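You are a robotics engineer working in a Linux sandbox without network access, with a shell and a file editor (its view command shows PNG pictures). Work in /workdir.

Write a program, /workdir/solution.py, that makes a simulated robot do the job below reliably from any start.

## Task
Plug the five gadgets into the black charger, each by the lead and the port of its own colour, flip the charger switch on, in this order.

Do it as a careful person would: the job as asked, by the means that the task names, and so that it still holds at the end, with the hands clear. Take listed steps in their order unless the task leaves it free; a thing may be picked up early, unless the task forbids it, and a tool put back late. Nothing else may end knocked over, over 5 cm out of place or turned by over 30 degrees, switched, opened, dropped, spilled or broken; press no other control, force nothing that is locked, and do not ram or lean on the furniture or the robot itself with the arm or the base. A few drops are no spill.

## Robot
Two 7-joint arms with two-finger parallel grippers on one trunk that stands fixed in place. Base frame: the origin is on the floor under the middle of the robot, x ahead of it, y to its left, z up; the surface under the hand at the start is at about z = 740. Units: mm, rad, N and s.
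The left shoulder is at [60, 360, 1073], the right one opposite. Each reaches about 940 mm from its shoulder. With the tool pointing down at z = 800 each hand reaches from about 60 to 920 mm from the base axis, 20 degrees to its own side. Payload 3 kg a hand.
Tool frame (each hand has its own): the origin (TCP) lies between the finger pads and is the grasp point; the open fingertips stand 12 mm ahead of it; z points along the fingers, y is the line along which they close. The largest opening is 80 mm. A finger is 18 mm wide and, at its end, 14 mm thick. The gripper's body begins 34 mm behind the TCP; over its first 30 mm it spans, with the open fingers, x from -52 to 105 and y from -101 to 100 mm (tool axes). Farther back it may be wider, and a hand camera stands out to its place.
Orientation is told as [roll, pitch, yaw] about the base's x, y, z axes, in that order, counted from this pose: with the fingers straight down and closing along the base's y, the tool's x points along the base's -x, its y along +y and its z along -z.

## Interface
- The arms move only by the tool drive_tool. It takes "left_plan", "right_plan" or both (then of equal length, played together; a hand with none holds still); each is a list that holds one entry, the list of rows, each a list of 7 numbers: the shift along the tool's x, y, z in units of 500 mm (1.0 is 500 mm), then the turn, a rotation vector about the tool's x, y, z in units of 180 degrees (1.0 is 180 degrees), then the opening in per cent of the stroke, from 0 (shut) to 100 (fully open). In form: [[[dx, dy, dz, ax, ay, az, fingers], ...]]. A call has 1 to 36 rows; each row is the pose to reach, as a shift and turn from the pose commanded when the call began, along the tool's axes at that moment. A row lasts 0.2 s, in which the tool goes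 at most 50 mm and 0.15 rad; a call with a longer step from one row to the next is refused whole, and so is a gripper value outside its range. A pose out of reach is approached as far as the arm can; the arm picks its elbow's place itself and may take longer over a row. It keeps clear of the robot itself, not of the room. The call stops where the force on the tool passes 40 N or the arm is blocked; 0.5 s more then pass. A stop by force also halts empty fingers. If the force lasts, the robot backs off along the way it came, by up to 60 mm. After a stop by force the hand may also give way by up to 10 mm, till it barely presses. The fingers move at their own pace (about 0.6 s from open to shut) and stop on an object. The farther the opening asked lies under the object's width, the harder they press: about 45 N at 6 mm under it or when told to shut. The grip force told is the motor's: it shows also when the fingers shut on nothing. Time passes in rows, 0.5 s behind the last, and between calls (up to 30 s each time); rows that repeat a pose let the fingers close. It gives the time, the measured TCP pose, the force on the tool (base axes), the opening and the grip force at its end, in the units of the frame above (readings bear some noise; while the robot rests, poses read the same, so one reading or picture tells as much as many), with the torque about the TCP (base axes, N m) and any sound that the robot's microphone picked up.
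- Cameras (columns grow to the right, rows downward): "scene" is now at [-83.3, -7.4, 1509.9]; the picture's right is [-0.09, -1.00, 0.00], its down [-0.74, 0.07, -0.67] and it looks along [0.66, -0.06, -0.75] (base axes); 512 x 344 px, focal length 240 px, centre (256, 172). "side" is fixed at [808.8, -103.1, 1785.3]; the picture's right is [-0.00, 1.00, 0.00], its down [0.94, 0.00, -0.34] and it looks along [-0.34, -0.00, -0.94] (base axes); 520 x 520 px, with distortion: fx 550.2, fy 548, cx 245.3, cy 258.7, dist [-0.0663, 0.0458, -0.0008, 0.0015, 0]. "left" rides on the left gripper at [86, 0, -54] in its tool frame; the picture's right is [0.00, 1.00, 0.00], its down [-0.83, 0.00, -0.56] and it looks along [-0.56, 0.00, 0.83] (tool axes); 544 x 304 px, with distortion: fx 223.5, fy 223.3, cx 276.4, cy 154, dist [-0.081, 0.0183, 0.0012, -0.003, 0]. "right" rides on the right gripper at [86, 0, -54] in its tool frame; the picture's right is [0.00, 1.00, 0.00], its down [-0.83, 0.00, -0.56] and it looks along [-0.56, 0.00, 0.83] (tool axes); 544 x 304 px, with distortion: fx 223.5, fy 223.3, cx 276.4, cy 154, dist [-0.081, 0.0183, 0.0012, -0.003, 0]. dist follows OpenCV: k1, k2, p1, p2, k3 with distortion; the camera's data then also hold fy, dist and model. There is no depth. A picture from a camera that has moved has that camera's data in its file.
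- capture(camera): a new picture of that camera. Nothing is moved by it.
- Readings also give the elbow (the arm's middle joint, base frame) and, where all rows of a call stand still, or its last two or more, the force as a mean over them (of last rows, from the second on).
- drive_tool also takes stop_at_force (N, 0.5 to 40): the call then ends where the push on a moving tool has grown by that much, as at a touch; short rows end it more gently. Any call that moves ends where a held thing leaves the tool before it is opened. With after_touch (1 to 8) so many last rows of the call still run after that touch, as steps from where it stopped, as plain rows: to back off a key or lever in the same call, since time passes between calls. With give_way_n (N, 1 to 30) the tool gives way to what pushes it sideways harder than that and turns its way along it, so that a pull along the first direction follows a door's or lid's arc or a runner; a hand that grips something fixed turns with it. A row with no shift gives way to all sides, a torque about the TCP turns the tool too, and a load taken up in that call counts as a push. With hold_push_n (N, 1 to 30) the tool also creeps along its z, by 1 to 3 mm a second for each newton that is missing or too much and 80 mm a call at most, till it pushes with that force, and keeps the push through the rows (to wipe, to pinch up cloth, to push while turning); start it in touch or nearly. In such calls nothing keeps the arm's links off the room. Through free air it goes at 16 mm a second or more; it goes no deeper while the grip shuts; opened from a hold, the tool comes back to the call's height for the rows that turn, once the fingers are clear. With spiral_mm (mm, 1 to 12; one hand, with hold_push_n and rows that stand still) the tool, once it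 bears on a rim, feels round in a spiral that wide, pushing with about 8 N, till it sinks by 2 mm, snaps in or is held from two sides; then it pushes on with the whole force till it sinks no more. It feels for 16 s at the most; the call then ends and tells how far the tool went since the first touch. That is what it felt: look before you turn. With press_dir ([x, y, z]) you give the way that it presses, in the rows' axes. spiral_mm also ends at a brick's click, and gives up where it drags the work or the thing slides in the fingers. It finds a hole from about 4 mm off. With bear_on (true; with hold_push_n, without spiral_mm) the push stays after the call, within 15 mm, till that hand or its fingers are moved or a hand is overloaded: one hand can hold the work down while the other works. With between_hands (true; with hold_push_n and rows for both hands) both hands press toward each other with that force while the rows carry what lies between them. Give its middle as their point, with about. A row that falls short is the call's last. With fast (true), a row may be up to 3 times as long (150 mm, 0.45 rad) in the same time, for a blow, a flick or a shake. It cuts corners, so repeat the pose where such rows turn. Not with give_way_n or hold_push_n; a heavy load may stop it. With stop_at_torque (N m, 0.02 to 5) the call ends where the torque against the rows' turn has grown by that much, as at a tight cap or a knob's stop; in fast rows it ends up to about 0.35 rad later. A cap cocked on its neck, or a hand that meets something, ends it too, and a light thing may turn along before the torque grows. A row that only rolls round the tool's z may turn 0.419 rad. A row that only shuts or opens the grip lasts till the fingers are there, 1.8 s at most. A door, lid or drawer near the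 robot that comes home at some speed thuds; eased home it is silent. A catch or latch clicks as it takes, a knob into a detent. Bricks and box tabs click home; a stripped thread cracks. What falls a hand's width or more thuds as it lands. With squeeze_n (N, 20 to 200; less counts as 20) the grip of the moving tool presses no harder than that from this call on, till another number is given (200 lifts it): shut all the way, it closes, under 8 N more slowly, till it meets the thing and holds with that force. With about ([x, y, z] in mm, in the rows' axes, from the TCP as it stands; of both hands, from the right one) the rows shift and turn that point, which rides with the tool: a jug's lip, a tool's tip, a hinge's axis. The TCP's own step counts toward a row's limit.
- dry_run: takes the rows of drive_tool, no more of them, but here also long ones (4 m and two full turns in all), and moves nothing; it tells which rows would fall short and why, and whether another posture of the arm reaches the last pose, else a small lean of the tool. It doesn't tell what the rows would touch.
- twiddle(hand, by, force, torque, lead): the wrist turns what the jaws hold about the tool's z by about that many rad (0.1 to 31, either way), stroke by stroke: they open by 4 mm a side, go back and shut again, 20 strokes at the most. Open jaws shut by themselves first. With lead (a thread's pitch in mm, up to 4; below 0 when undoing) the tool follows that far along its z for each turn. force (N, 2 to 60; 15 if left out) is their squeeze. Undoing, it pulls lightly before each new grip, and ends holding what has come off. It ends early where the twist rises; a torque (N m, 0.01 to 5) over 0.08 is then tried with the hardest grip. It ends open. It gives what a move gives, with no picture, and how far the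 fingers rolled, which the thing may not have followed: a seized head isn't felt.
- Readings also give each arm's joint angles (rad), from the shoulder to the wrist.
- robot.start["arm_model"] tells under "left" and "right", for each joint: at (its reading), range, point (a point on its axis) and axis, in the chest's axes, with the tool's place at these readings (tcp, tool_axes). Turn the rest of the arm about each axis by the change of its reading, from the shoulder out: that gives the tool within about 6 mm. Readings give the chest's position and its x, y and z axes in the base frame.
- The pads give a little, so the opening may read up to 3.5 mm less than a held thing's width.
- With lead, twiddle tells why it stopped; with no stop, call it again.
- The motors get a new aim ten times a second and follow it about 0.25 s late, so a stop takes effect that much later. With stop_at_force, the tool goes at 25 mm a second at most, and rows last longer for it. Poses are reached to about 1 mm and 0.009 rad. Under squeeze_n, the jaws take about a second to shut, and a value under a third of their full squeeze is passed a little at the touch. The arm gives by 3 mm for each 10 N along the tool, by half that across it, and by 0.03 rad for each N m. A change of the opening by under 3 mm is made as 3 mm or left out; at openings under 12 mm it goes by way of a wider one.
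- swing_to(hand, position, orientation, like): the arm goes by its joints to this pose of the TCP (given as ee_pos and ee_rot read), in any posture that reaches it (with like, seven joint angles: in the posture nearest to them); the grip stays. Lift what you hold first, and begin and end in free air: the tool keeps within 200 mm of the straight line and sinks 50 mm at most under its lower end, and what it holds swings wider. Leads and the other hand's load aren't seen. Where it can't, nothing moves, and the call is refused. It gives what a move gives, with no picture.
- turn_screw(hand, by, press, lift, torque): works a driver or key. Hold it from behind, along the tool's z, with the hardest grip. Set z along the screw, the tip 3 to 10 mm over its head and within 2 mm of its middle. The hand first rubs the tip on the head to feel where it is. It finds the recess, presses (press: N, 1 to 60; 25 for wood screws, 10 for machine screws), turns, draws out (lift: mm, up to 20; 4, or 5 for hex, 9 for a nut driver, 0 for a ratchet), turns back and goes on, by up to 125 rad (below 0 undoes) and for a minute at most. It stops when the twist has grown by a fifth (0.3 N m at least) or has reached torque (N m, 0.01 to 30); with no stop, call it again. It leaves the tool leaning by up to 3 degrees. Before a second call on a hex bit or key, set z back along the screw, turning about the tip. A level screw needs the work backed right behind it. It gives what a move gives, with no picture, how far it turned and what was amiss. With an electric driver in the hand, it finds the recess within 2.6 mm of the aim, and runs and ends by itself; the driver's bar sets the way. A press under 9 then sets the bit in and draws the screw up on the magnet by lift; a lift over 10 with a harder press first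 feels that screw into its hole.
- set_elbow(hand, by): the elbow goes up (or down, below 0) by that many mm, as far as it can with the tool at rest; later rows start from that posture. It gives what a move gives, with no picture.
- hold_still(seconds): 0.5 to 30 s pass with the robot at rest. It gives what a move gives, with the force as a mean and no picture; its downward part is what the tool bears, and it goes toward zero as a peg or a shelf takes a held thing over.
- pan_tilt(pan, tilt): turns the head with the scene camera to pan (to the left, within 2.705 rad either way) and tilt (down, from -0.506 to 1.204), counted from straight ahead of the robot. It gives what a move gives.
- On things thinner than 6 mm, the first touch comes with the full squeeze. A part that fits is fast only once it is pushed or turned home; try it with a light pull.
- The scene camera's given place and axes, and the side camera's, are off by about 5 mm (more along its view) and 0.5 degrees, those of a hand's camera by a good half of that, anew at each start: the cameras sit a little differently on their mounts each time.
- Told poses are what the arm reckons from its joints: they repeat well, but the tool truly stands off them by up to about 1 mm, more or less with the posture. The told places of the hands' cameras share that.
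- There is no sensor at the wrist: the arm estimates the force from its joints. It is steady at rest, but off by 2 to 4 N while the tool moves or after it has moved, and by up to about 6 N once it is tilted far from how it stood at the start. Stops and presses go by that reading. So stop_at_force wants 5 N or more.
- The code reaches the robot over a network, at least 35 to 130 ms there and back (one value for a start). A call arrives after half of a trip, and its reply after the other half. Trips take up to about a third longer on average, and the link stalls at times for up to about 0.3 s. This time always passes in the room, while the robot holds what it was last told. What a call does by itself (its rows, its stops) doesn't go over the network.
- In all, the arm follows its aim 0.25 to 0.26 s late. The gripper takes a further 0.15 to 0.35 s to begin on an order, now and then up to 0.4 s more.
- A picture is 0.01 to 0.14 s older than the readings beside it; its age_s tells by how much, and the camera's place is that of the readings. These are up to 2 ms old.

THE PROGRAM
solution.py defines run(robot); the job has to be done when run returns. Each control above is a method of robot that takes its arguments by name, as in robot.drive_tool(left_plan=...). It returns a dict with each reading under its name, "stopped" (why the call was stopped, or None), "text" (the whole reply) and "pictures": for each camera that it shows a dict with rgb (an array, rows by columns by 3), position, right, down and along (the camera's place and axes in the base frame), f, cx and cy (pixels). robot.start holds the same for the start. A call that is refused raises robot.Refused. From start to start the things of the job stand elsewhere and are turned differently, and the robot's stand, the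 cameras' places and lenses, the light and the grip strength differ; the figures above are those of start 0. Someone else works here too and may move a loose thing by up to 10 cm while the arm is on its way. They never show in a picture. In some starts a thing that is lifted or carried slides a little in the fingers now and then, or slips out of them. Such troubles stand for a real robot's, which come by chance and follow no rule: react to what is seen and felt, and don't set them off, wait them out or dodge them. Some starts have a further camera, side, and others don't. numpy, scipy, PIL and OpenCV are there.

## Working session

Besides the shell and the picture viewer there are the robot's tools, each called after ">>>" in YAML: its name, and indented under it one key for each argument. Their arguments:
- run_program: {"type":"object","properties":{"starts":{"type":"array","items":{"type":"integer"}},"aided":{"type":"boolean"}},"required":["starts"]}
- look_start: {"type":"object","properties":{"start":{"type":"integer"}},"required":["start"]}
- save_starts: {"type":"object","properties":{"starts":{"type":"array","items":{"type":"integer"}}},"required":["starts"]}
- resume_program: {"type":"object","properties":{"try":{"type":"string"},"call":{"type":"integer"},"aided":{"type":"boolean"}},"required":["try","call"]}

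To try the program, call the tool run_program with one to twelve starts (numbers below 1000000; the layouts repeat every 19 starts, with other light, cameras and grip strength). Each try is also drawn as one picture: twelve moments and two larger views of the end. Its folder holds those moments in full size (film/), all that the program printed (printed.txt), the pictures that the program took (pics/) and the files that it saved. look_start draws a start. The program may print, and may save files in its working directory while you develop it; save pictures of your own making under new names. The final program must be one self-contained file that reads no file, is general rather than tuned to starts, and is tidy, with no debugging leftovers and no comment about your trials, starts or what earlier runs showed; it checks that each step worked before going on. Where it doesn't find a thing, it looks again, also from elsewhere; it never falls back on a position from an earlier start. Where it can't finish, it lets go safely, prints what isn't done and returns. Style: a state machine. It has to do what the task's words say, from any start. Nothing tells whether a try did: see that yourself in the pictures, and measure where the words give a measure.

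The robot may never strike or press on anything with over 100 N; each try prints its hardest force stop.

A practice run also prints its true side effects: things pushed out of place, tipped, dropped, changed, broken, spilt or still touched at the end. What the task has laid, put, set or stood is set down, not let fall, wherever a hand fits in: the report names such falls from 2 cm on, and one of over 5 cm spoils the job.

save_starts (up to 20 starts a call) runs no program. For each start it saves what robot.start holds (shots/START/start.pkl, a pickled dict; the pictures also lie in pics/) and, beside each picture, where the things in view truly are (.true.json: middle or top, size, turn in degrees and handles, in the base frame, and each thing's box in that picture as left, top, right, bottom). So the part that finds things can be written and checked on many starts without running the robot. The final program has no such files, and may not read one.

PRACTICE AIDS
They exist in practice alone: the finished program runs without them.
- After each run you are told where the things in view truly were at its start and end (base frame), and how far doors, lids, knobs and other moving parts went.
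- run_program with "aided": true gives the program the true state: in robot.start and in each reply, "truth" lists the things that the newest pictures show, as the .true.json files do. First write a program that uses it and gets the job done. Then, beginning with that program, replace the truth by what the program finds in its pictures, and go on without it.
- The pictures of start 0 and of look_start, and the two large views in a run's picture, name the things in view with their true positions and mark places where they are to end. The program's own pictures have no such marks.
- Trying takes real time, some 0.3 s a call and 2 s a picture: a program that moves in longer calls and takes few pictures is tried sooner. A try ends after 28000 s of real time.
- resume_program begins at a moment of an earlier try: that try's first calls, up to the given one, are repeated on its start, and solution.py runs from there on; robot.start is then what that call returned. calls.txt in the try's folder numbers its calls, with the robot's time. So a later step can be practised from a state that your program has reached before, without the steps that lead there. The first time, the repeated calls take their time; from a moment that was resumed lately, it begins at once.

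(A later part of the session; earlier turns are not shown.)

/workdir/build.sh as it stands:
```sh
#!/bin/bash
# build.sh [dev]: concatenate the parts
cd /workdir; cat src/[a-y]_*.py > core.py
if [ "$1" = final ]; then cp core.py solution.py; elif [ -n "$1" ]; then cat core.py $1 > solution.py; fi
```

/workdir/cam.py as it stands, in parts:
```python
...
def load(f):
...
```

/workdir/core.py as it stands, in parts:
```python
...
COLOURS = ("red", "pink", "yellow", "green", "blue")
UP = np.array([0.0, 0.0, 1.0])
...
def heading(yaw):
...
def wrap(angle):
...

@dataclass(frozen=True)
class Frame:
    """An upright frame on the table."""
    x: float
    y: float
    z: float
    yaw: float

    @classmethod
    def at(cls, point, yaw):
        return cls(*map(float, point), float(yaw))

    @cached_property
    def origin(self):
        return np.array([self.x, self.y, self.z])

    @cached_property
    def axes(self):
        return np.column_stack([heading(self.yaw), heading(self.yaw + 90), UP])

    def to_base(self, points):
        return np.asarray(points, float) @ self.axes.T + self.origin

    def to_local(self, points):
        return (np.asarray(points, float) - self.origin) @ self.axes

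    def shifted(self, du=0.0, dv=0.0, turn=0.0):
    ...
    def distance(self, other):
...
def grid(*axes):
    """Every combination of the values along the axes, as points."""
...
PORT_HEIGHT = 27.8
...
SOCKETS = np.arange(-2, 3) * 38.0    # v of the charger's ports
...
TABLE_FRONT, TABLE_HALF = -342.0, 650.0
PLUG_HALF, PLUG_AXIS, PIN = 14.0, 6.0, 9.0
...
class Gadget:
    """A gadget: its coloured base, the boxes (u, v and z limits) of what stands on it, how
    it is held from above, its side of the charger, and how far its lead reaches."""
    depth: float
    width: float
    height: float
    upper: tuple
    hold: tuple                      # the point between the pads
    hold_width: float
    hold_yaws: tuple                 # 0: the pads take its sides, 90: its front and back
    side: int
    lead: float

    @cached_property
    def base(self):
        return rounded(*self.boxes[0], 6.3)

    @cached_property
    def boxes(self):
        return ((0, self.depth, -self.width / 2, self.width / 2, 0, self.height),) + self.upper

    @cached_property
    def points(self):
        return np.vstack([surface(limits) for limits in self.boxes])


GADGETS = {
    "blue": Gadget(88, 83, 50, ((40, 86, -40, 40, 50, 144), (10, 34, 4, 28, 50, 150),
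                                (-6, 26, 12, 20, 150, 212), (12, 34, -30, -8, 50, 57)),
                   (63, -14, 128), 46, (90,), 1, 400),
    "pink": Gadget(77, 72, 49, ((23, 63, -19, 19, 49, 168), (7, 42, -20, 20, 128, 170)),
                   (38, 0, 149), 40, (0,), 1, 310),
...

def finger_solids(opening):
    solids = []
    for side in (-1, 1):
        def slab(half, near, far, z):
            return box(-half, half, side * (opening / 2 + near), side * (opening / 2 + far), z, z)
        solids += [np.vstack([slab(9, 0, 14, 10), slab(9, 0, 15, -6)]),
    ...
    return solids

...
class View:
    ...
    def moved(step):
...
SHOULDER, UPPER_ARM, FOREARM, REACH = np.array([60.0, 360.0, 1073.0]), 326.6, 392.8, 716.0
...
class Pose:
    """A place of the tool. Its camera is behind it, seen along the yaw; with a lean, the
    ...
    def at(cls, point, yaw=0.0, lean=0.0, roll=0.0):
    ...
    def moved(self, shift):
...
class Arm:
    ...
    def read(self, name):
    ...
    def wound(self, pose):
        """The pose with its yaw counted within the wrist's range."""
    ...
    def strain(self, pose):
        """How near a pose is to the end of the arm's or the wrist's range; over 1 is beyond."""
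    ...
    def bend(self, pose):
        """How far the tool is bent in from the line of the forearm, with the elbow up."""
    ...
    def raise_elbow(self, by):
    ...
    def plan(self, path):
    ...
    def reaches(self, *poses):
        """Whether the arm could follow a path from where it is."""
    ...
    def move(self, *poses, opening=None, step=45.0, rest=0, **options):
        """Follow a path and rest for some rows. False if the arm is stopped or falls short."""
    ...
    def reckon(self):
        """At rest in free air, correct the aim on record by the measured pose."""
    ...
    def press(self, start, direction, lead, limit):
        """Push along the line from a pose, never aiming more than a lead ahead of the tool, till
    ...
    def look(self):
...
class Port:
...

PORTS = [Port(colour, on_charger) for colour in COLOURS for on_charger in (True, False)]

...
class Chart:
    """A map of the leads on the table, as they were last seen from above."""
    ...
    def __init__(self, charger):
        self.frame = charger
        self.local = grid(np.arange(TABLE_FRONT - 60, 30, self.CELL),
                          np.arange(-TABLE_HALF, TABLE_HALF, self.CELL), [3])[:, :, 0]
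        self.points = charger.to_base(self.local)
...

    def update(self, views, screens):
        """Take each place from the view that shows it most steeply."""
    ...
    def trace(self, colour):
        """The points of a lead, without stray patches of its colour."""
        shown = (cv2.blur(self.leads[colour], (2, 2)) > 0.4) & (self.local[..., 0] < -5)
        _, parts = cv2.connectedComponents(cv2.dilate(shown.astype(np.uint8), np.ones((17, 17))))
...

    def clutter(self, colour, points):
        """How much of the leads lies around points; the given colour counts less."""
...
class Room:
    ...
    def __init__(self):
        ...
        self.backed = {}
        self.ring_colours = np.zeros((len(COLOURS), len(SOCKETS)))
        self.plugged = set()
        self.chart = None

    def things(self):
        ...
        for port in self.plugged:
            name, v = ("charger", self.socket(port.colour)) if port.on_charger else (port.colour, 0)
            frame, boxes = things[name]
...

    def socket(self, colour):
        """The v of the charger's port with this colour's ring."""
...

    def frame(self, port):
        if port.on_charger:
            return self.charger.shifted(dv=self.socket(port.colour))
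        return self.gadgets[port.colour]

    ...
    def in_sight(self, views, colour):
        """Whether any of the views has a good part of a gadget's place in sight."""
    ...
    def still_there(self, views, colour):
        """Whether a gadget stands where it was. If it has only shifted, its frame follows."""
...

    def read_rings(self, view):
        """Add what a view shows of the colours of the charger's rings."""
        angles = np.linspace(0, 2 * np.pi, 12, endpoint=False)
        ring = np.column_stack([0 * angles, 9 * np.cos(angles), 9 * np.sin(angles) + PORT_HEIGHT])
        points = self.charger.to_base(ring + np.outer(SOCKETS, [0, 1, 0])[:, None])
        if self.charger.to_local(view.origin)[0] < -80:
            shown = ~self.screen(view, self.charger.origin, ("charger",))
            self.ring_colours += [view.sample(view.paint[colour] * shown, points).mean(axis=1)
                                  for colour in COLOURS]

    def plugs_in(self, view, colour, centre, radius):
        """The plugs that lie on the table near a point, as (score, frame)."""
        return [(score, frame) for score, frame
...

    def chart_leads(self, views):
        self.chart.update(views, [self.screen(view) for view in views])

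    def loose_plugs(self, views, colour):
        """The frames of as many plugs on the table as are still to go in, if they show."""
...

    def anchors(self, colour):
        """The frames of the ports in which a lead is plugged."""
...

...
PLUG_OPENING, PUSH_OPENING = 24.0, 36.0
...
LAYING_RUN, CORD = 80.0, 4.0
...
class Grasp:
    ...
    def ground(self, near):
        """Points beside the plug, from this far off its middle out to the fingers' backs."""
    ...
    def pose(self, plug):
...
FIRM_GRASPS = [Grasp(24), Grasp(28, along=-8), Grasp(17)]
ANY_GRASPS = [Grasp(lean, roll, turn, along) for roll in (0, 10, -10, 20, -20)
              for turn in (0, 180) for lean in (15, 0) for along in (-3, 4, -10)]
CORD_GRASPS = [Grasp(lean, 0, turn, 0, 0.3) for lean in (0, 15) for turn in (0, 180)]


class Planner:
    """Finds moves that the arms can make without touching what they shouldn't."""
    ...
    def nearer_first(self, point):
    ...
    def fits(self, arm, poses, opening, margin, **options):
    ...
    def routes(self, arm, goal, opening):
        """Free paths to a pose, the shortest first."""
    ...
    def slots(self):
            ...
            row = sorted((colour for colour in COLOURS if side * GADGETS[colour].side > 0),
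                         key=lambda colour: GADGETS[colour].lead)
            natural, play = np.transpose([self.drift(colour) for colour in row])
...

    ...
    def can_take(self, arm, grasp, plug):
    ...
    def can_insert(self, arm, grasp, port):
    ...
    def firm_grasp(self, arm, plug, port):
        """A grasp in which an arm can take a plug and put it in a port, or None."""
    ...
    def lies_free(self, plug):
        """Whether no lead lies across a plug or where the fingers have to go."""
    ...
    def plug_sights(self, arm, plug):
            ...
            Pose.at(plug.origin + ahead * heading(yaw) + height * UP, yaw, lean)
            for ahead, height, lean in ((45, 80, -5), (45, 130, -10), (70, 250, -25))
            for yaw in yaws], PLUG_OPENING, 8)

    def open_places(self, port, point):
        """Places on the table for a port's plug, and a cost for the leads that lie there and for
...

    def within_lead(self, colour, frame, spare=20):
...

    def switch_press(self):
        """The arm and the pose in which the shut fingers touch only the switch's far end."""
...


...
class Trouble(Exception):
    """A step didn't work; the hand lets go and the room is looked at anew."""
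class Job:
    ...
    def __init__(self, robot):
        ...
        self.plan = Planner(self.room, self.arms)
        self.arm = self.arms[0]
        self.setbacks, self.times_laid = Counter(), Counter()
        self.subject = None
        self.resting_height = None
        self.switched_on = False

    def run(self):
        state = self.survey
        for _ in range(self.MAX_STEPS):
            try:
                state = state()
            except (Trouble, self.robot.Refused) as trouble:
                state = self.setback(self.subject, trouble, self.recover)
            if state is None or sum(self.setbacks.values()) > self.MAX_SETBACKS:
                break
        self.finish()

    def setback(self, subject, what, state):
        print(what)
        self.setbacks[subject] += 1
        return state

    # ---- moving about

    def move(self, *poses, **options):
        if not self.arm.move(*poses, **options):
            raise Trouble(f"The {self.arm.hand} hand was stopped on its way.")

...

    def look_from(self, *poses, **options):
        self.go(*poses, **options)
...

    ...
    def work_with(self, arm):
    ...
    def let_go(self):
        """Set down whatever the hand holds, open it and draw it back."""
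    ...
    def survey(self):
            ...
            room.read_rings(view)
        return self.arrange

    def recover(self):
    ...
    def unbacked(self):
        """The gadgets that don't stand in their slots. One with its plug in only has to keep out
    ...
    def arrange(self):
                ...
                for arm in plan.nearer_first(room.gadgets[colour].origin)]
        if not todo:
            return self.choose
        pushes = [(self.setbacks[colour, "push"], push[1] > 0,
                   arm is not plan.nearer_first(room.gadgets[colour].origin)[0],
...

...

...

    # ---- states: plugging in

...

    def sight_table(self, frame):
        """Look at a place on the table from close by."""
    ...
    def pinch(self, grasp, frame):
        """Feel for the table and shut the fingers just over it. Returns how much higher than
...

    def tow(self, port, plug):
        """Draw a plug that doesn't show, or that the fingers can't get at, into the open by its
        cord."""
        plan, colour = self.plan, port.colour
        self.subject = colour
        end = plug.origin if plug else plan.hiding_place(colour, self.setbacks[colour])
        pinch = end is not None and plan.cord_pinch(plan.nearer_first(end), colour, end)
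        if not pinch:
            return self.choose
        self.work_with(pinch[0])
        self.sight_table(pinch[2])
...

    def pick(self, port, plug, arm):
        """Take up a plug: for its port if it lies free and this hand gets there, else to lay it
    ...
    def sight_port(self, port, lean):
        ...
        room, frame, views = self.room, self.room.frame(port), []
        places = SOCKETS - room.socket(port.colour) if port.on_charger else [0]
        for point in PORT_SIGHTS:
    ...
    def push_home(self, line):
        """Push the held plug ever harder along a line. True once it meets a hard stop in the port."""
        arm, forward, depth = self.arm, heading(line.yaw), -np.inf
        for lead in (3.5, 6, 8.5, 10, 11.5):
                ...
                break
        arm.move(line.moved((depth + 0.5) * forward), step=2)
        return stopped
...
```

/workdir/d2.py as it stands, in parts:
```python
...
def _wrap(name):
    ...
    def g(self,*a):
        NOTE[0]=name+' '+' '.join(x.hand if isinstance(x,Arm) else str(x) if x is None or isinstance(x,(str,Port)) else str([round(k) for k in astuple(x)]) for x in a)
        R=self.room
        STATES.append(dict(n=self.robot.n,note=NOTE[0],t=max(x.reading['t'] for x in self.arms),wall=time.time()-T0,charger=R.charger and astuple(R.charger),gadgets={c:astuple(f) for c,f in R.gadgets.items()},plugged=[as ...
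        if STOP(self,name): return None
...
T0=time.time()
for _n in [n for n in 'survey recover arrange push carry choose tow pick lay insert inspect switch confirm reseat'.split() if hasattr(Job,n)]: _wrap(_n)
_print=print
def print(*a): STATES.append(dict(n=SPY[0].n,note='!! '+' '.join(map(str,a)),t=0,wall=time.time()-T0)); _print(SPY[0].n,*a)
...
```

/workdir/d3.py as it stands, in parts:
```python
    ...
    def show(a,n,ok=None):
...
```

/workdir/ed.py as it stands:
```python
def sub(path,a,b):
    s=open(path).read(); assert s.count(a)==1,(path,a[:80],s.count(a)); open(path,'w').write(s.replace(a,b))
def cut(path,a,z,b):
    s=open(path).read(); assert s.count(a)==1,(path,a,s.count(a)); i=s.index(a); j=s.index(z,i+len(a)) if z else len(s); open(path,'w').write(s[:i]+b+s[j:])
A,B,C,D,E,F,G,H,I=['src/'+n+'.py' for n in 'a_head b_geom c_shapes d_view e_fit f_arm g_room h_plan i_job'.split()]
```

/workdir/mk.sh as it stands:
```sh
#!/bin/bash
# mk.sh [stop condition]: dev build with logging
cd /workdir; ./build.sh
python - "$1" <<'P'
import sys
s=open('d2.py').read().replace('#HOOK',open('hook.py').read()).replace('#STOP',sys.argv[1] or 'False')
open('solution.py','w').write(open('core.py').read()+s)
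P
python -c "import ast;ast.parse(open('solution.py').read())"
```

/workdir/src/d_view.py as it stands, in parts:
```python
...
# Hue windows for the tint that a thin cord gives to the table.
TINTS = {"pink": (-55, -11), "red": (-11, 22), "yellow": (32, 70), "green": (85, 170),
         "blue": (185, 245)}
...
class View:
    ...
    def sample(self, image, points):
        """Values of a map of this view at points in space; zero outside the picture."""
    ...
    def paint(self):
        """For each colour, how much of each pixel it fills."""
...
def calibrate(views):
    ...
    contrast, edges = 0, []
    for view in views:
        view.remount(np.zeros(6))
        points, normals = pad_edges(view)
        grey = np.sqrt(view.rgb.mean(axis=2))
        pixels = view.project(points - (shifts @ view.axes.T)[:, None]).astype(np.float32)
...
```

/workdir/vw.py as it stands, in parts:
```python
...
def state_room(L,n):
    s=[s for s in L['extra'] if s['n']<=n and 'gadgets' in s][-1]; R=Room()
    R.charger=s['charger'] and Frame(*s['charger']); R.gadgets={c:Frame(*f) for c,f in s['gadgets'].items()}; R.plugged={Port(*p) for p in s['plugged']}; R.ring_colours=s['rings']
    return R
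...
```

View /workdir/v/a.png

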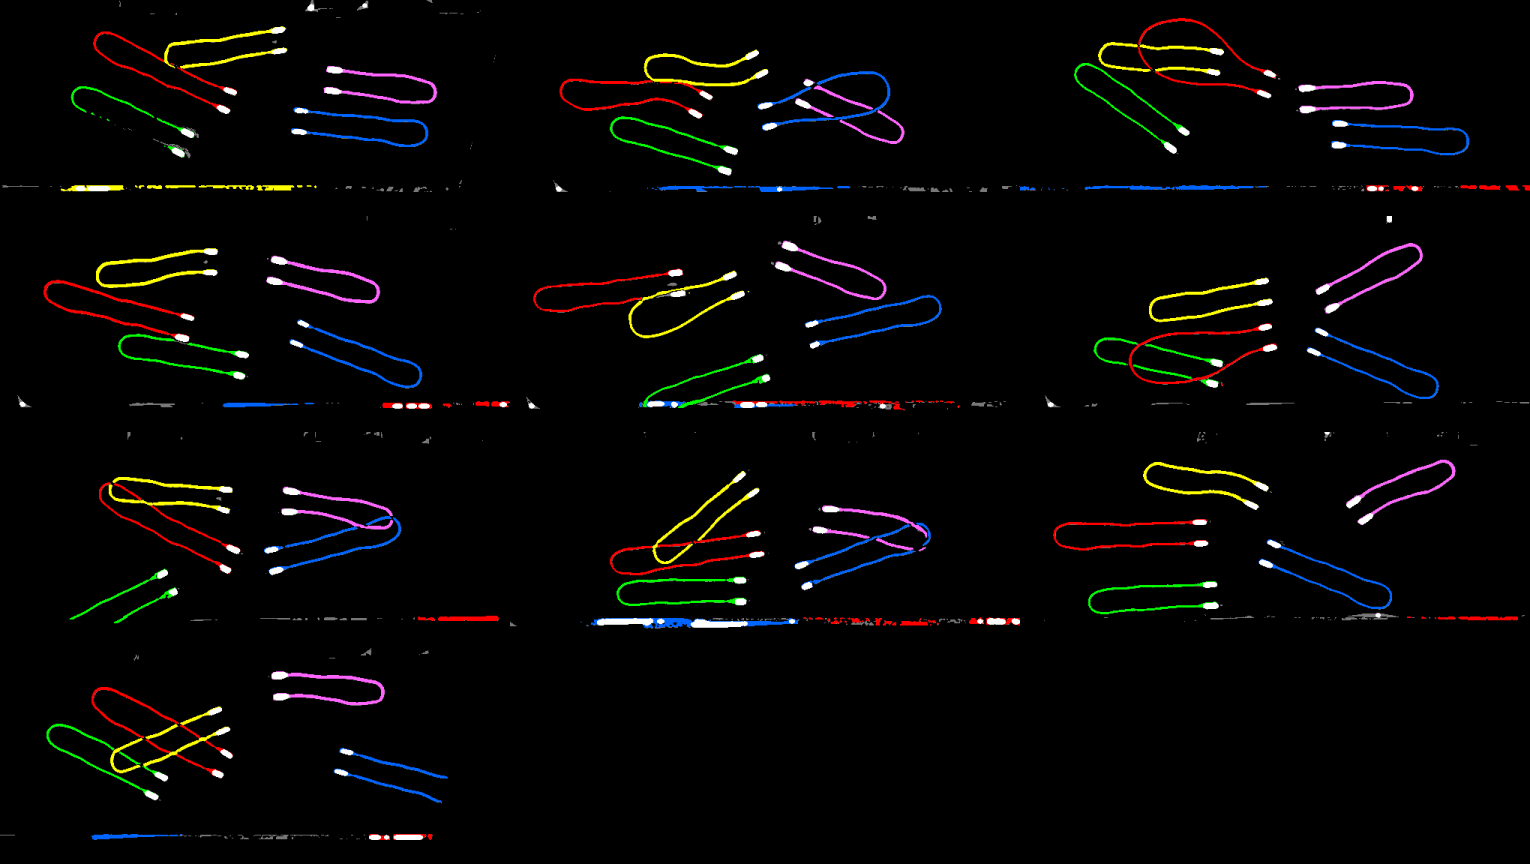

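```bash
cd /workdir && python - <<'E'
import pickle,glob,numpy as np
W=[]
for f in glob.glob('runs/015*/log.pkl'):
    L=pickle.load(open(f,'rb')); S=[s for s in L['extra'] if not s['note'].startswith('!!')]
    for k,s in enumerate(S[:-1]):
        if s['note'].startswith('tow'):
            w=[o[('left' if 'left_plan' in kw else 'right')+'_grip_width'] for n,name,kw,o in L['calls'] if s['n']<n<=S[k+1]['n'] and name=='drive_tool']
            if w: W.append(min(w))
print(np.sort(W))
E
```

```text
[ 0.   0.   0.   0.   0.   0.   0.   0.   0.   0.   0.   0.   0.   0.
  0.   0.   0.   1.3  1.5  1.5  1.6  1.6  1.7  1.7  1.8  1.8  1.9  1.9
  2.   2.   2.   2.   2.1  2.1  2.1  2.1  2.2  2.2  2.2  2.2  2.2  2.2
  2.2  2.2  2.5  2.5  2.5  2.5  2.5  2.6  2.6  2.6  2.6  2.6  2.7  2.8
  2.8  2.8  2.8  2.8  2.8  2.8  2.8  2.8  2.9  2.9  4.1  4.4 11.1 11.1
 23.6 23.7 23.8 24.  24.4 24.4 24.6]
```

```bash
cd /workdir && python - <<'E'
import pickle,glob,numpy as np
for f in sorted(glob.glob('runs/015*/log.pkl')):
    L=pickle.load(open(f,'rb')); S=[s for s in L['extra'] if not s['note'].startswith('!!')]
    for k,s in enumerate(S[:-1]):
        if s['note'].startswith('tow'):
            C=[(n,o[h+'_grip_width'],o[h+'_ee_pos'][2],round(-np.degrees(o[h+'_ee_rot'][1])),o['stopped']) for n,name,kw,o in L['calls'] if s['n']<n<=S[k+1]['n'] and name=='drive_tool' for h in ['left' if 'left_plan' in kw else 'right']]
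            if C and min(c[1] for c in C)<0.1:
                i=[c[1]<20 for c in C].index(True)
                print(f[-11:-8],C[i][0],'lean',C[i][3],[(c[1],c[2]) for c in C[i-2:i+4]],[c[4][:60] for c in C[i:] if c[4]])
E
```

```text
209 1097 lean 0 [(24.4, 752.3), (24.4, 752.3), (0.0, 752.7), (24.1, 752.7), (24.1, 797.8)] []
209 1206 lean 15 [(24.1, 754.3), (23.8, 754.3), (0.0, 754.3), (24.1, 754.3), (24.1, 797.3)] []
209 1234 lean 0 [(24.4, 752.2), (24.4, 752.2), (0.0, 752.2), (24.1, 752.2), (24.1, 797.3)] []
209 1412 lean 0 [(23.8, 752.2), (23.8, 752.2), (0.0, 752.2), (24.1, 752.2), (24.1, 797.2)] []
209 1440 lean 0 [(23.8, 752.1), (23.8, 752.1), (0.0, 752.1), (24.1, 752.1), (24.1, 797.2)] []
210 1540 lean 0 [(23.7, 752.2), (23.7, 752.3), (0.0, 752.3), (24.1, 752.3), (24.1, 797.0)] []
210 1596 lean 0 [(24.4, 752.2), (24.4, 752.1), (0.0, 752.2), (24.1, 752.2), (24.1, 796.5)] []
210 1622 lean 0 [(23.7, 752.2), (23.7, 752.2), (0.0, 752.2), (24.1, 752.2), (24.1, 797.2)] []
212 723 lean 0 [(23.8, 756.4), (23.8, 757.1), (1.7, 756.6), (1.7, 768.2), (1.4, 767.8), (0.0, 768.0)] ['stopped in row 3 (left hand): the held thing left the tool; ']
213 380 lean 0 [(24.0, 756.0), (24.0, 756.2), (0.0, 756.3), (24.0, 756.6), (24.0, 800.7)] []
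214 477 lean 0 [(23.5, 758.6), (23.7, 758.5), (0.0, 758.6), (23.7, 758.6), (23.9, 803.5)] []
215 819 lean 0 [(23.8, 751.9), (23.8, 752.0), (0.0, 752.0), (24.0, 752.0), (24.0, 796.8)] []
215 879 lean 0 [(24.4, 752.1), (24.4, 752.2), (0.0, 752.2), (24.0, 752.2), (24.0, 797.2)] []
215 905 lean 0 [(24.4, 751.9), (24.4, 752.0), (0.0, 752.0), (24.0, 752.0), (24.0, 797.8)] []
217 509 lean 0 [(24.3, 755.5), (24.1, 755.7), (0.0, 755.9), (23.9, 756.0), (23.9, 800.8)] []
217 861 lean 0 [(24.5, 749.5), (24.5, 749.5), (0.0, 749.5), (23.9, 749.5), (23.9, 795.1)] []
217 992 lean 0 [(23.8, 752.6), (23.8, 752.6), (0.0, 752.6), (23.9, 752.6), (23.9, 798.1)] []
```

```bash
cd /workdir && cat > p3.py <<'E'
from ed import *
import re
# ---- shapes
sub(C,'''it is held from above, its side of the charger, and how far its lead reaches."""''','''it is held from above, and its side of the charger."""''')
sub(C,"    side: int\n    lead: float\n","    side: int\n")
s=open(C).read()
for k in (400,310,340,380,460): s=s.replace(f", {k}),\n","),\n")
open(C,'w').write(s)
sub(C,'''

def finger_solids''','''

@dataclass(frozen=True)
class Lead:
    """A lead: how far its bend is from its plugs when it lies doubled, and the lane in which it
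    waits for its turn (the bend's u and v in the charger's frame, and the way the plugs point)."""
    half: float
    lane: tuple

    @property
    def reach(self):
        return 2 * self.half - 120


# In the order in which they are plugged in.
LEADS = {
    "pink": Lead(211, (-285, 20, 35)),
    "blue": Lead(260, (-295, -260, 60)),
    "yellow": Lead(234, (-120, 620, -90)),
    "red": Lead(294, (-205, 625, -90)),
    "green": Lead(245, (-288, 550, -90)),
}


def finger_solids''')
sub(D,'"yellow": (32, 70), "green": (85, 170)','"yellow": (32, 70), "green": (72, 170)')
# ---- room
sub(G,"np.arange(TABLE_FRONT - 60, 30, self.CELL)","np.arange(TABLE_FRONT + 9, 0, self.CELL)")
sub(G,"np.arange(-TABLE_HALF, TABLE_HALF, self.CELL)","np.arange(8 - TABLE_HALF, TABLE_HALF - 8, self.CELL)")
sub(G,"(cv2.blur(self.leads[colour], (2, 2)) > 0.4) & (self.local[..., 0] < -5)","cv2.blur(self.leads[colour], (2, 2)) > 0.45")
sub(G,"        self.ring_colours = np.zeros((len(COLOURS), len(SOCKETS)))\n","        self.sockets = {}\n")
sub(G,'("charger", self.socket(port.colour))','("charger", self.sockets[port.colour])')
cut(G,"    def socket(self, colour):","    def frame(self, port):","")
sub(G,"dv=self.socket(port.colour))","dv=self.sockets[port.colour])")
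cut(G,"    def read_rings(self, view):","    def plugs_in(",'''    def read_rings(self, view):
        """Learn the v of the charger's port of each colour. True if all the rings show clearly."""
        angles = np.linspace(0, 2 * np.pi, 12, endpoint=False)
        ring = np.column_stack([0 * angles, 9 * np.cos(angles), 9 * np.sin(angles) + PORT_HEIGHT])
        points = self.charger.to_base(ring + np.outer(SOCKETS, [0, 1, 0])[:, None])
        shares = np.array([view.sample(view.paint[colour], points).mean(axis=1) for colour in COLOURS])
        colours, order = linear_sum_assignment(shares, maximize=True)
        if np.sum(shares[colours, order] > 0.3) >= 4:
            self.sockets = dict(zip(COLOURS, SOCKETS[order]))
        return bool(self.sockets)

''')
sub(G,'''    def chart_leads(self, views):
        self.chart.update(''','''    def chart_leads(self, views, afresh=False):
        if afresh:
            self.chart = Chart(self.charger)
        self.chart.update(''')
sub(G,'''    def anchors(self, colour):''','''    def lane(self, colour):
        """The frame of the bend of a lead that lies in its lane."""
        return self.charger.shifted(*LEADS[colour].lane)

    def in_lane(self, colour):
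        u, v, _ = self.lane(colour).to_local(self.chart.trace(colour)).T
        return len(u) > 0 and np.mean((np.abs(v) < 55) & (u < LEADS[colour].half + 110)) > 0.9

    def lane_clutter(self, colour):
        """How much of the other leads lies in a lead's lane."""
        points = self.lane(colour).to_base(grid(np.arange(-20, LEADS[colour].half + 40, 2),
                                                np.arange(-40, 41, 2), [0]))
        return self.chart.sample(self.chart.cords - self.chart.leads[colour], points).mean()

    def anchors(self, colour):''')
# ---- planner
sub(H,"for lean in (0, 15) for turn in (0, 180)]\n","for lean in (0, 15, 28) for turn in (0, 180)]\n")
sub(H,"key=lambda colour: GADGETS[colour].lead)","key=lambda colour: LEADS[colour].half)")
sub(H,"((45, 80, -5), (45, 130, -10), (70, 250, -25))","((45, 80, -5), (45, 130, -10), (10, 110, 10), (70, 250, -25))")
cut(H,"    def open_places(","    def switch_press(",'''    def within_lead(self, colour, frame):
        return all(frame.distance(anchor) < LEADS[colour].reach for anchor in self.room.anchors(colour))

    def resting_places(self, port, point, run):
        """Clear places for a plug with a run of its cord behind it, the best first. A hand can put
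        the plug in its port from there even if its lead turns it somewhat."""
        room, options = self.room, []
        places = room.charger.to_base(
            grid(np.arange(-290, -79, 15), np.arange(-360, 331, 15), [0]).reshape(-1, 3))
        costs = (4000 * room.chart.clutter(port.colour, places)
                 + 0.25 * np.linalg.norm(places - room.frame(port).origin, axis=1))
        for yaw in (-55, -30, 0, 30, 55):
            ways = places - run * heading(yaw) - point
            bends = np.abs(wrap(np.degrees(np.arctan2(ways[:, 1], ways[:, 0])) - yaw))
            options += [(cost, Frame.at(place, yaw)) for cost, place in zip(
                costs + 0.15 * np.linalg.norm(ways, axis=1) + 0.2 * bends, places)]
        takers = [taker for taker in self.arms
                  if any(self.can_insert(taker, firm, port) for firm in FIRM_GRASPS)]
        for _, place in sorted(options, key=lambda option: option[0]):
            behind, turned = place.shifted(-run), [place.shifted(turn=turn) for turn in (-25, 25)]
            if (room.charger.to_local(behind.origin)[0] > TABLE_FRONT + 20
                    and self.within_lead(port.colour, place) and self.within_lead(port.colour, behind)
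                    and any(all(taker.strain(FIRM_GRASPS[1].pose(frame)) < 0.97 for frame in turned)
                            and self.firm_grasp(taker, place, port) for taker in takers)):
                yield place

    def resting_place(self, arm, grasp, plug, port):
        """Where the hand can lay a plug that it holds, or None."""
        return next((place for place in self.resting_places(port, plug.origin, LAYING_RUN)
                     if self.can_take(arm, grasp, place)
                     and self.can_take(arm, grasp, place.shifted(-LAYING_RUN))), None)

    def loose_points(self, colour):
        """The points of a lead, except where it hangs from a port."""
        points = self.room.chart.trace(colour)
        for anchor in self.room.anchors(colour):
            u, v, _ = anchor.to_local(points).T
            points = points[(u < -110) | (np.abs(v) > 35)]
        return points

    def hiding_place(self, colour, turn):
        """Where a plug that doesn't show may be: by turns where its lead is thickest, and where
        it is nearest to the gadgets or the table's edge."""
        chart, points = self.room.chart, self.loose_points(colour)
        if turn % 2:
            score = np.abs(chart.frame.to_local(points)[:, 0] - TABLE_FRONT / 2)
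        else:
            score = chart.sample(cv2.blur(chart.leads[colour], (11, 11)), points)
        return points[np.argmax(score)] if len(points) else None

    def cord_spots(self, colour, end, distance):
        """Frames along a cord where it lies alone, about a distance from an end; the best first."""
        chart, points, options = self.room.chart, self.loose_points(colour)[::2], []
        points = points[chart.frame.to_local(points)[:, 0] > TABLE_FRONT + 18]
        for yaw in range(-90, 90, 15):
            on, beside = (points[:, None] + Frame(0, 0, 0, yaw).to_base(offsets) * [1, 1, 0]
                          for offsets in (grid(np.arange(-9, 10, 3), [0], [0]).reshape(-1, 3),
                                          CORD_GRASPS[0].ground(8)))
            costs = (np.abs(np.linalg.norm(points - end, axis=1) - distance)
                     - 100 * chart.sample(chart.leads[colour], on).mean(axis=1)
                     + 900 * chart.sample(chart.cords + 2 * chart.bulk, beside).mean(axis=1))
            options += [(cost, Frame(*point[:2], self.room.table, yaw))
                        for cost, point in zip(costs, points)]
        return [spot for _, spot in sorted(options, key=lambda option: option[0])[:240:2]]

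    def hoists(self, arm, spot, end, length, goal, way):
        """Grasps and paths by which a cord, pinched at a spot, is peeled off the table till a
        length of it hangs free, and is laid out again, pointing a way, with the pinch at a goal."""
        def arc(pose, foot):
            return [Pose.at(pose.position + (1 - np.cos(angle)) * (foot - pose.position) * [1, 1, 0]
                            + np.sin(angle) * (length + spare) * UP, pose.yaw, pose.lean)
                    for angle, spare in zip(np.radians([25, 55, 90]), (-30, -15, 35))]

        for grasp in CORD_GRASPS:
            first, last = (arm.wound(grasp.pose(frame)) for frame in (spot, goal))
            down = arc(last, goal.origin + length * heading(way))[::-1] + [last.moved(5 * UP)]
            if (abs(first.yaw - last.yaw) < 170 and self.can_take(arm, grasp, spot)
                    and self.fits(arm, down, PLUG_OPENING, 3)):
                for share in (0.9, 0.5, 0.1):
                    path = arc(first, spot.origin + share * (end - spot.origin)) + down
                    if self.fits(arm, [first] + path, 0, 3):
                        yield grasp, spot, path
                        break

    def lane_hoists(self, arm, colour, plugs):
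        """Ways to lift a whole lead by its bend and lay it in its lane."""
        half, lane = LEADS[colour].half, self.room.lane(colour)
        middle = self.room.chart.trace(colour).mean(axis=0)
        for spot in self.cord_spots(colour, plugs, half + 10):
            length = 2 * half + 30 - min(np.linalg.norm(spot.origin - plugs), half)
            across = lane.shifted(turn=-90 * np.sign(spot.to_local(middle)[1]))
            yield from self.hoists(arm, spot, plugs, length, across, lane.yaw)

    def end_hoists(self, arm, port, end):
        """Ways to lift a plug by its cord and lay it in the open."""
        places = list(itertools.islice(self.resting_places(port, end, 100), 0, 40, 8))
        for spot, place in itertools.product(self.cord_spots(port.colour, end, 70)[::4], places):
            length = np.linalg.norm(spot.origin - end) + 30
            along = place.shifted(PLUG_HALF - length, turn=180 * (spot.to_local(end)[0] < 0))
            if self.room.charger.to_local(along.origin)[0] > TABLE_FRONT + 15:
                yield from self.hoists(arm, spot, end, length, along, place.yaw)

''')
# ---- job
cut(I,"        arm = self.arm\n        if not goals:","    def look_from(",'''        arm = self.arm
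        if not goals:
            raise Trouble("There is no room for the hand.")
        if arm.bend(goals[0]) < 6 and arm.elbow_aside < 130:
            arm.raise_elbow(-60)
        for halfway, by in ((False, 0), (False, -80), (False, 300), (True, 300), (False, -80)):
            if halfway:
                yaw = (arm.aim.yaw + arm.wound(goals[0]).yaw) / 2
                self.travel([Pose.at(arm.aim.position + [ahead, 0, 60], yaw) for ahead in (0, 70, -70)],
                            opening, step)
            if by:
                arm.raise_elbow(by)
            if self.travel(goals, opening, step):
                return
        raise Trouble(f"The {arm.hand} hand has no free path.")

    def travel(self, goals, opening, step):
        arm = self.arm
        for goal in goals:
            for path in self.plan.routes(arm, goal, arm.opening if opening is None else opening):
                if arm.reaches(*path):
                    self.move(*path, opening=opening, step=step, rest=1)
                    arm.reckon()
                    return True
        return False

''')
sub(I,'''        for view in views:
            room.read_rings(view)
        return self.arrange
''','''        return self.arrange
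''')
sub(I,'''        if not todo:
            return self.choose
        pushes''','''        if not todo:
            return self.sort if room.sockets else self.identify
        pushes''')
sub(I,"        self.subject = None\n","        self.waiting = set()\n        self.subject = None\n")
cut(I,"    # ---- states: plugging in","    def sight_table(",'''    def identify(self):
        """Look at the charger from the front to learn the colour of each port."""
        charger, self.subject = self.room.charger, "rings"
        point = [-70, 0, 130] + min(self.setbacks["rings"], 1) * 25 * heading(137 * self.setbacks["rings"])
        poses = [Pose.at(charger.to_base(point + [u, 0, 0]), charger.yaw, 15) for u in (0, -30)]
        if not self.room.read_rings(self.look_from(*poses, opening=80)):
            return self.setback("rings", "The colours of the charger's ports don't show.", self.identify)
        return self.sort

    # ---- states: sorting the leads

    def overview(self):
        """Chart the leads on the working hand's side, after a setback from other places, and see
        that the gadgets there haven't moved."""
        room, side, setbacks = self.room, self.arm.side, sum(self.setbacks.values())
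        poses = [Pose.at(room.charger.to_base([-125, side * v, 290])
                         + min(setbacks, 1) * 25 * heading(137 * setbacks), 0, -27) for v in (340, 30)]
        poses.sort(key=lambda pose: abs(pose.y - self.arm.aim.y))
        views = [self.look_from(pose, pose.moved([-50, 40 * side, 0]), opening=80) for pose in poses]
        if not all(room.still_there(views, colour) for colour in COLOURS
                   if room.in_sight(views, colour)):
            raise Trouble("A gadget isn't where it was.")
        room.chart_leads(views, afresh=True)
        return views

    def sort(self):
        """Choose the next lead to lay in its lane. Waiting there, it is clear of the others and
        won't come under a lead that is plugged in before it."""
        room, self.subject = self.room, "leads"
        todo = [colour for colour in reversed(LEADS)
                if colour not in self.waiting and not room.anchors(colour)]
        if not todo:
            return self.choose
        side = -GADGETS[todo[0]].side
        self.work_with(self.arms[side < 0])
        views = self.overview()
        if self.unbacked():
            return self.arrange
        self.waiting |= {colour for colour in todo if room.in_lane(colour) or self.times_laid[colour] > 2}
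        todo = [colour for colour in todo if colour not in self.waiting and GADGETS[colour].side != side]
        if not todo:
            return self.sort
        colour = min(todo, key=lambda colour: (self.times_laid[colour], room.lane_clutter(colour)))
        plugs = [plug.origin for plug in room.loose_plugs(views, colour)]
        return partial(self.shelve, colour,
                       np.mean(plugs, axis=0) if plugs else self.plan.hiding_place(colour, 0))

    def shelve(self, colour, plugs):
        """Lift a lead by its bend and lay it in its lane."""
        self.subject = colour, "lane"
        self.times_laid[colour] += 1
        if plugs is None or not self.hoist(partial(self.plan.lane_hoists, colour=colour, plugs=plugs)):
            self.setback(self.subject, f"The {colour} lead can't be laid in its lane.", None)
        return self.sort

    def hoist(self, ways):
        """Move a lead by its cord, in the first of the planned ways that an arm can follow after
        a closer look. False if there is none, or the fingers miss the cord."""
        arms = sorted(self.arms, key=lambda arm: arm is not self.arm)
        arm, (_, spot, _) = next(((arm, way) for arm in arms for way in ways(arm)), (None, [None] * 3))
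        if arm is None:
            return False
        self.work_with(arm)
        self.sight_table(spot)
        for grasp, spot, path in itertools.islice(ways(arm), 8):
            if arm.reaches(arm.wound(grasp.pose(spot)), *path):
                held = self.pinch(grasp, spot) < 7.5 and 0.5 < arm.width < 6
                if held:
                    self.move(*path[:4], step=22, rest=4)
                    self.move(*path[4:], step=15)
                self.let_go()
                return held
        return False

    # ---- states: plugging in

    def next_port(self, colour):
        return next((port for port in PORTS
                     if port.colour == colour and port not in self.room.plugged), None)

    def choose(self):
        """Look over the table and choose the next plug. A lead is finished before the next is
        begun, unless it gives much trouble."""
        room, plan, self.subject = self.room, self.plan, "leads"
        ports = [port for port in map(self.next_port, LEADS) if port]
        if not ports:
            return self.inspect
        port = min(ports, key=lambda port: self.setbacks[port.colour] // 7)
        colour = port.colour
        if not room.anchors(colour):
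            self.work_with(plan.nearer_first(room.lane(colour).shifted(LEADS[colour].half).origin)[0])
        for arm in sorted(self.arms, key=lambda arm: arm is not self.arm):
            self.work_with(arm)
            if plugs := room.loose_plugs(self.overview(), colour):
                break
        if self.unbacked():
            return self.arrange
        if not plugs:
            return self.setback(colour, f"No {colour} plug shows.", partial(self.tow, port, None))
        options = []
        for plug in plugs:
            cost = 45 * (not plan.lies_free(plug)) - room.charger.to_local(plug.origin)[0]
            for arm in plan.nearer_first(plug.origin):
                cost_of_arm = 90 * self.setbacks[port, arm] + 20 * (arm is not self.arm)
                if plan.firm_grasp(arm, plug, port):
                    options.append((cost + cost_of_arm, plug, arm))
                elif any(plan.can_take(arm, grasp, plug) for grasp in ANY_GRASPS):
                    options.append((cost + cost_of_arm + 60, plug, arm))
            options.append((cost + 1000, plug, None))
        _, plug, arm = min(options, key=lambda option: option[0])
        if arm is None:
            return self.setback(colour, f"A {colour} plug is hard to get at.",
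                                partial(self.tow, port, plug))
        return partial(self.pick, port, plug, arm)

''')
cut(I,"    def tow(self, port, plug):","    def pick(",'''    def tow(self, port, plug):
        """Bring a plug that doesn't show, or that the fingers can't get at, into the open by its
        cord."""
        self.subject = colour = port.colour
        end = plug.origin if plug else self.plan.hiding_place(colour, self.setbacks[colour])
        if end is not None:
            self.hoist(partial(self.plan.end_hoists, port=port, end=end))
        return self.choose

''')
sub(I,"SOCKETS - room.socket(port.colour)","SOCKETS - room.sockets[port.colour]")
cut(I,"        arm, forward, depth = self.arm, heading(line.yaw), -np.inf","        arm.move(line.moved((depth + 0.5)",'''        arm, forward, depths = self.arm, heading(line.yaw), [-np.inf]
        for lead in (3.5, 6, 8.5, 10, 11.5):
            depths.append(arm.press(line, forward, lead, limit=7))
            (before, depth), push = depths[-2:], -arm.force @ forward
            inside = depth > -3 or depth > max(-6, depths[1] + 3)
            stopped = lead > 6 and inside and (depth < before + 0.3 or depth > before + 3 and push > 26)
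            if stopped or push > 31 or depth >= 7 or lead >= 6 and depth < -7:
                break
''')
s=open('d2.py').read().replace("rings=R.ring_colours.copy()","sockets=dict(R.sockets)").replace("carry choose","carry identify sort shelve choose").replace("else str([round(k) for k in astuple(x)])","else str([round(k) for k in (x if isinstance(x,np.ndarray) else astuple(x))])"); open('d2.py','w').write(s)
s=open('vw.py').read().replace("R.ring_colours=s['rings']","R.sockets=s.get('sockets') or dict(pink=76,yellow=38,blue=0,red=-38,green=-76)"); open('vw.py','w').write(s)
E
python p3.py && ./build.sh && cat > t30.py <<'E'
from top import *
VS=pickle.load(open('v/ov.pkl','rb'))
class A(Arm):
    def __init__(s,side): s.side=side; s.shoulder=SHOULDER*[1,side,1]; s.hand='LR'[side<0]
for r,(R,V) in VS.items():
    R.chart_leads(V,True); P=Planner(R,[A(1),A(-1)]); print(r,round(R.charger.x),round(R.charger.y))
    for c in LEADS:
        t=time.time(); pl=np.mean([p.origin for p in R.loose_plugs(V,c)],axis=0); arm=P.arms[GADGETS[c].side>0]
        w=next(P.lane_hoists(arm,c,pl),None)
        print('  ',c,R.in_lane(c),round(R.lane_clutter(c),3),w and (w[0].lean,w[0].turn,R.charger.to_local(w[1].origin).round()[:2],'off',round(LEADS[c].half-np.linalg.norm(w[1].origin-pl)),'yaw',round(w[2][0].yaw),round(w[2][-1].yaw),'z',round(w[2][2].z),round(max(map(arm.strain,w[2])),2)),round(time.time()-t,1))
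E
python t30.py
```

```text
015_start209 663 -51
   pink False 0.067 (0, 0, array([-156., -370.]), 'off', 7, 'yaw', 0, -55, 'z', 1036, np.float64(0.89)) 0.5
   blue False 0.0 (0, 0, array([-238., -354.]), 'off', 4, 'yaw', 0, -30, 'z', 1081, np.float64(0.71)) 0.4
   yellow False 0.002 (0, 0, array([-75., 165.]), 'off', 8, 'yaw', -15, 0, 'z', 1059, np.float64(0.91)) 0.5
   red False 0.009 (15, 0, array([-47., 306.]), 'off', 4, 'yaw', -30, 0, 'z', 1117, np.float64(0.66)) 0.4
   green False 0.0 (0, 0, array([-167.,  354.]), 'off', 4, 'yaw', 0, 0, 'z', 1067, np.float64(0.56)) 0.5
015_start210 663 49
   pink False 0.086 (0, 0, array([-246., -284.]), 'off', 1, 'yaw', -30, -55, 'z', 1029, np.float64(0.98)) 0.4
   blue False 0.044 (0, 0, array([-144., -256.]), 'off', 11, 'yaw', 15, -30, 'z', 1088, np.float64(0.8)) 0.4
   yellow False 0.014 (0, 0, array([-107.,  228.]), 'off', 10, 'yaw', 0, 0, 'z', 1062, np.float64(0.74)) 0.4
   red False 0.004 (0, 0, array([-153.,  396.]), 'off', 14, 'yaw', 0, 0, 'z', 1125, np.float64(0.63)) 0.4
   green False 0.0 (0, 0, array([-226.,  296.]), 'off', 6, 'yaw', 0, 0, 'z', 1068, np.float64(0.51)) 0.4
015_start211 713 -100
   pink False 0.049 (0, 0, array([-162., -285.]), 'off', 2, 'yaw', 0, -55, 'z', 1030, np.float64(0.89)) 0.5
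   blue False 0.04 (0, 0, array([-266., -393.]), 'off', 5, 'yaw', -30, -30, 'z', 1082, np.float64(0.73)) 0.4
   yellow False 0.017 (0, 0, array([-82., 339.]), 'off', 3, 'yaw', 0, 0, 'z', 1055, np.float64(0.83)) 0.4
   red False 0.007 (15, 0, array([-46., 257.]), 'off', 26, 'yaw', -15, 0, 'z', 1140, np.float64(0.83)) 0.5
   green False 0.0 (0, 0, array([-104.,  378.]), 'off', 5, 'yaw', -60, 0, 'z', 1067, np.float64(0.64)) 0.3
015_start212 663 0
   pink False 0.089 (0, 0, array([-132., -255.]), 'off', 1, 'yaw', -30, -55, 'z', 1030, np.float64(0.93)) 0.5
   blue True 0.0 (0, 0, array([-296., -341.]), 'off', 1, 'yaw', -15, -30, 'z', 1079, np.float64(0.74)) 0.4
   yellow False 0.03 (0, 0, array([-97., 303.]), 'off', 6, 'yaw', 15, 0, 'z', 1057, np.float64(0.76)) 0.4
   red False 0.0 (0, 0, array([-121.,  408.]), 'off', 8, 'yaw', 0, 0, 'z', 1120, np.float64(0.63)) 0.4
   green False 0.0 (0, 0, array([-232.,  259.]), 'off', 6, 'yaw', 0, 0, 'z', 1068, np.float64(0.59)) 0.4
015_start213 614 -1
   pink False 0.094 (0, 0, array([-123., -249.]), 'off', 1, 'yaw', -15, -55, 'z', 1029, np.float64(0.88)) 0.5
   blue False 0.0 (0, 0, array([-149., -360.]), 'off', 2, 'yaw', 15, -30, 'z', 1079, np.float64(0.69)) 0.4
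   yellow False 0.033 (0, 0, array([-192.,  256.]), 'off', 12, 'yaw', 15, 0, 'z', 1064, np.float64(0.67)) 0.4
   red False 0.0 (0, 0, array([-142.,  448.]), 'off', 8, 'yaw', 15, 0, 'z', 1119, np.float64(0.64)) 0.4
   green False 0.0 (0, 0, array([-324.,  208.]), 'off', 33, 'yaw', -60, 0, 'z', 1096, np.float64(0.58)) 0.4
015_start214 664 1
   pink False 0.072 (28, 0, array([ -39., -300.]), 'off', 1, 'yaw', 30, -55, 'z', 1032, np.float64(0.96)) 0.4
   blue True 0.004 (0, 0, array([-321., -333.]), 'off', 2, 'yaw', -15, -30, 'z', 1079, np.float64(0.74)) 0.4
   yellow False 0.001 (0, 0, array([-159.,  238.]), 'off', 4, 'yaw', 0, 0, 'z', 1055, np.float64(0.73)) 0.4
   red False 0.01 (0, 0, array([-253.,  277.]), 'off', 21, 'yaw', -15, 0, 'z', 1132, np.float64(0.69)) 0.4
   green False 0.008 (0, 0, array([-238.,  348.]), 'off', 6, 'yaw', 0, 0, 'z', 1069, np.float64(0.51)) 0.4
015_start215 763 52
   pink False 0.102 None 1.3
   blue False 0.0 (0, 0, array([-192., -276.]), 'off', 31, 'yaw', -75, -30, 'z', 1108, np.float64(0.94)) 0.4
   yellow False 0.0 (0, 0, array([-112.,  208.]), 'off', 74, 'yaw', 75, 0, 'z', 1126, np.float64(0.86)) 0.5
   red False 0.0 (0, 0, array([-139.,  258.]), 'off', 61, 'yaw', 60, 0, 'z', 1172, np.float64(0.77)) 0.4
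   green False 0.0 (0, 0, array([-324.,  316.]), 'off', 95, 'yaw', -60, 0, 'z', 1157, np.float64(0.63)) 0.3
015_start216 764 -52
   pink False 0.098 (0, 0, array([-204., -328.]), 'off', 6, 'yaw', -60, -55, 'z', 1035, np.float64(0.99)) 0.5
   blue False 0.013 (0, 0, array([-195., -330.]), 'off', 16, 'yaw', -45, -30, 'z', 1093, np.float64(0.84)) 0.5
   yellow False 0.0 (0, 0, array([-222.,  206.]), 'off', 4, 'yaw', 30, 0, 'z', 1055, np.float64(0.91)) 0.4
   red False 0.0 (0, 0, array([-246.,  290.]), 'off', 9, 'yaw', 45, 0, 'z', 1120, np.float64(0.83)) 0.4
   green False 0.003 (0, 0, array([-294.,  282.]), 'off', 7, 'yaw', 0, 0, 'z', 1069, np.float64(0.69)) 0.4
015_start217 764 50
   pink False 0.047 None 1.7
   blue False 0.001 (0, 0, array([-309., -240.]), 'off', 4, 'yaw', -15, -30, 'z', 1081, np.float64(0.89)) 0.4
   yellow False 0.012 (28, 0, array([-50., 246.]), 'off', 7, 'yaw', -30, 0, 'z', 1062, np.float64(0.72)) 0.4
   red False 0.0 (0, 0, array([-178.,  429.]), 'off', 4, 'yaw', 0, 0, 'z', 1116, np.float64(0.73)) 0.4
   green False 0.0 (0, 0, array([-323.,  357.]), 'off', 5, 'yaw', 30, 0, 'z', 1067, np.float64(0.57)) 0.4
015_start218 713 -101
   pink False 0.098 (0, 0, array([ -64., -266.]), 'off', 6, 'yaw', -15, -55, 'z', 1035, np.float64(0.9)) 0.5
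   blue False 0.0 (0, 0, array([-276., -372.]), 'off', 61, 'yaw', 75, 150, 'z', 1138, np.float64(0.83)) 0.4
   yellow False 0.015 (0, 0, array([-200.,  275.]), 'off', 4, 'yaw', 0, 0, 'z', 1055, np.float64(0.83)) 0.4
   red False 0.015 (15, 0, array([-63., 310.]), 'off', 4, 'yaw', -30, 0, 'z', 1117, np.float64(0.72)) 0.4
   green False 0.0 (0, 0, array([-146.,  404.]), 'off', 4, 'yaw', 0, 0, 'z', 1066, np.float64(0.63)) 0.4
```

```bash
cd /workdir && cat > p4.py <<'E'
from ed import *
cut(C,'''    """A lead: how far its bend''','''def finger_solids''','''    """A lead: how far its bend is from its plugs when it lies doubled, the lane in which it
    waits for its turn (the bend's u and v in the charger's frame, and the way the plugs point),
    and which end goes in first."""
    half: float
    lane: tuple
    charger_first: bool

    @property
    def reach(self):
        return 2 * self.half - 120


# In the order in which they are plugged in.
LEADS = {
    "pink": Lead(211, (-305, -25, 25), False),
    "blue": Lead(260, (-308, -255, 45), False),
    "yellow": Lead(234, (-120, 620, -90), True),
    "red": Lead(294, (-205, 625, -90), True),
    "green": Lead(245, (-288, 550, -90), True),
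}


''')
sub(G,"PORTS = [Port(colour, on_charger) for colour in COLOURS for on_charger in (True, False)]",
"""PORTS = [Port(colour, on_charger) for colour, lead in LEADS.items()
         for on_charger in (lead.charger_first, not lead.charger_first)]""")
sub(I,"cost = 45 * (not plan.lies_free(plug)) - room.charger.to_local(plug.origin)[0]",
"aside = abs(plug.shifted(turn=0).to_local(room.frame(port).origin)[1])\n            cost = 45 * (not plan.lies_free(plug)) + aside")
sub(I,"plug.shifted(turn=0).to_local","plug.to_local")
E
python p4.py && ./build.sh && python t30.py | grep -E "start|pink" && ./mk.sh "name=='choose'"
```

```text
015_start209 663 -51
   pink False 0.06 (0, 0, array([-156., -370.]), 'off', 7, 'yaw', 0, -65, 'z', 1036, np.float64(0.82)) 0.5
015_start210 663 49
   pink False 0.061 (0, 0, array([-246., -284.]), 'off', 1, 'yaw', -30, -65, 'z', 1029, np.float64(0.9)) 0.5
015_start211 713 -100
   pink False 0.04 (0, 0, array([-162., -285.]), 'off', 2, 'yaw', 0, -65, 'z', 1030, np.float64(0.83)) 0.5
015_start212 663 0
   pink False 0.04 (0, 0, array([-132., -255.]), 'off', 1, 'yaw', -30, -65, 'z', 1030, np.float64(0.85)) 0.5
015_start213 614 -1
   pink False 0.079 (0, 0, array([-123., -249.]), 'off', 1, 'yaw', -15, -65, 'z', 1029, np.float64(0.8)) 0.5
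015_start214 664 1
   pink False 0.086 (28, 0, array([ -39., -300.]), 'off', 1, 'yaw', 30, -65, 'z', 1032, np.float64(0.9)) 0.6
015_start215 763 52
   pink False 0.073 None 1.4
015_start216 764 -52
   pink False 0.089 (0, 0, array([-207., -322.]), 'off', 11, 'yaw', -60, -65, 'z', 1040, np.float64(0.94)) 0.7
015_start217 764 50
   pink False 0.068 None 1.7
015_start218 713 -101
   pink False 0.058 (0, 0, array([ -64., -266.]), 'off', 6, 'yaw', -15, -65, 'z', 1035, np.float64(0.84)) 0.5
```

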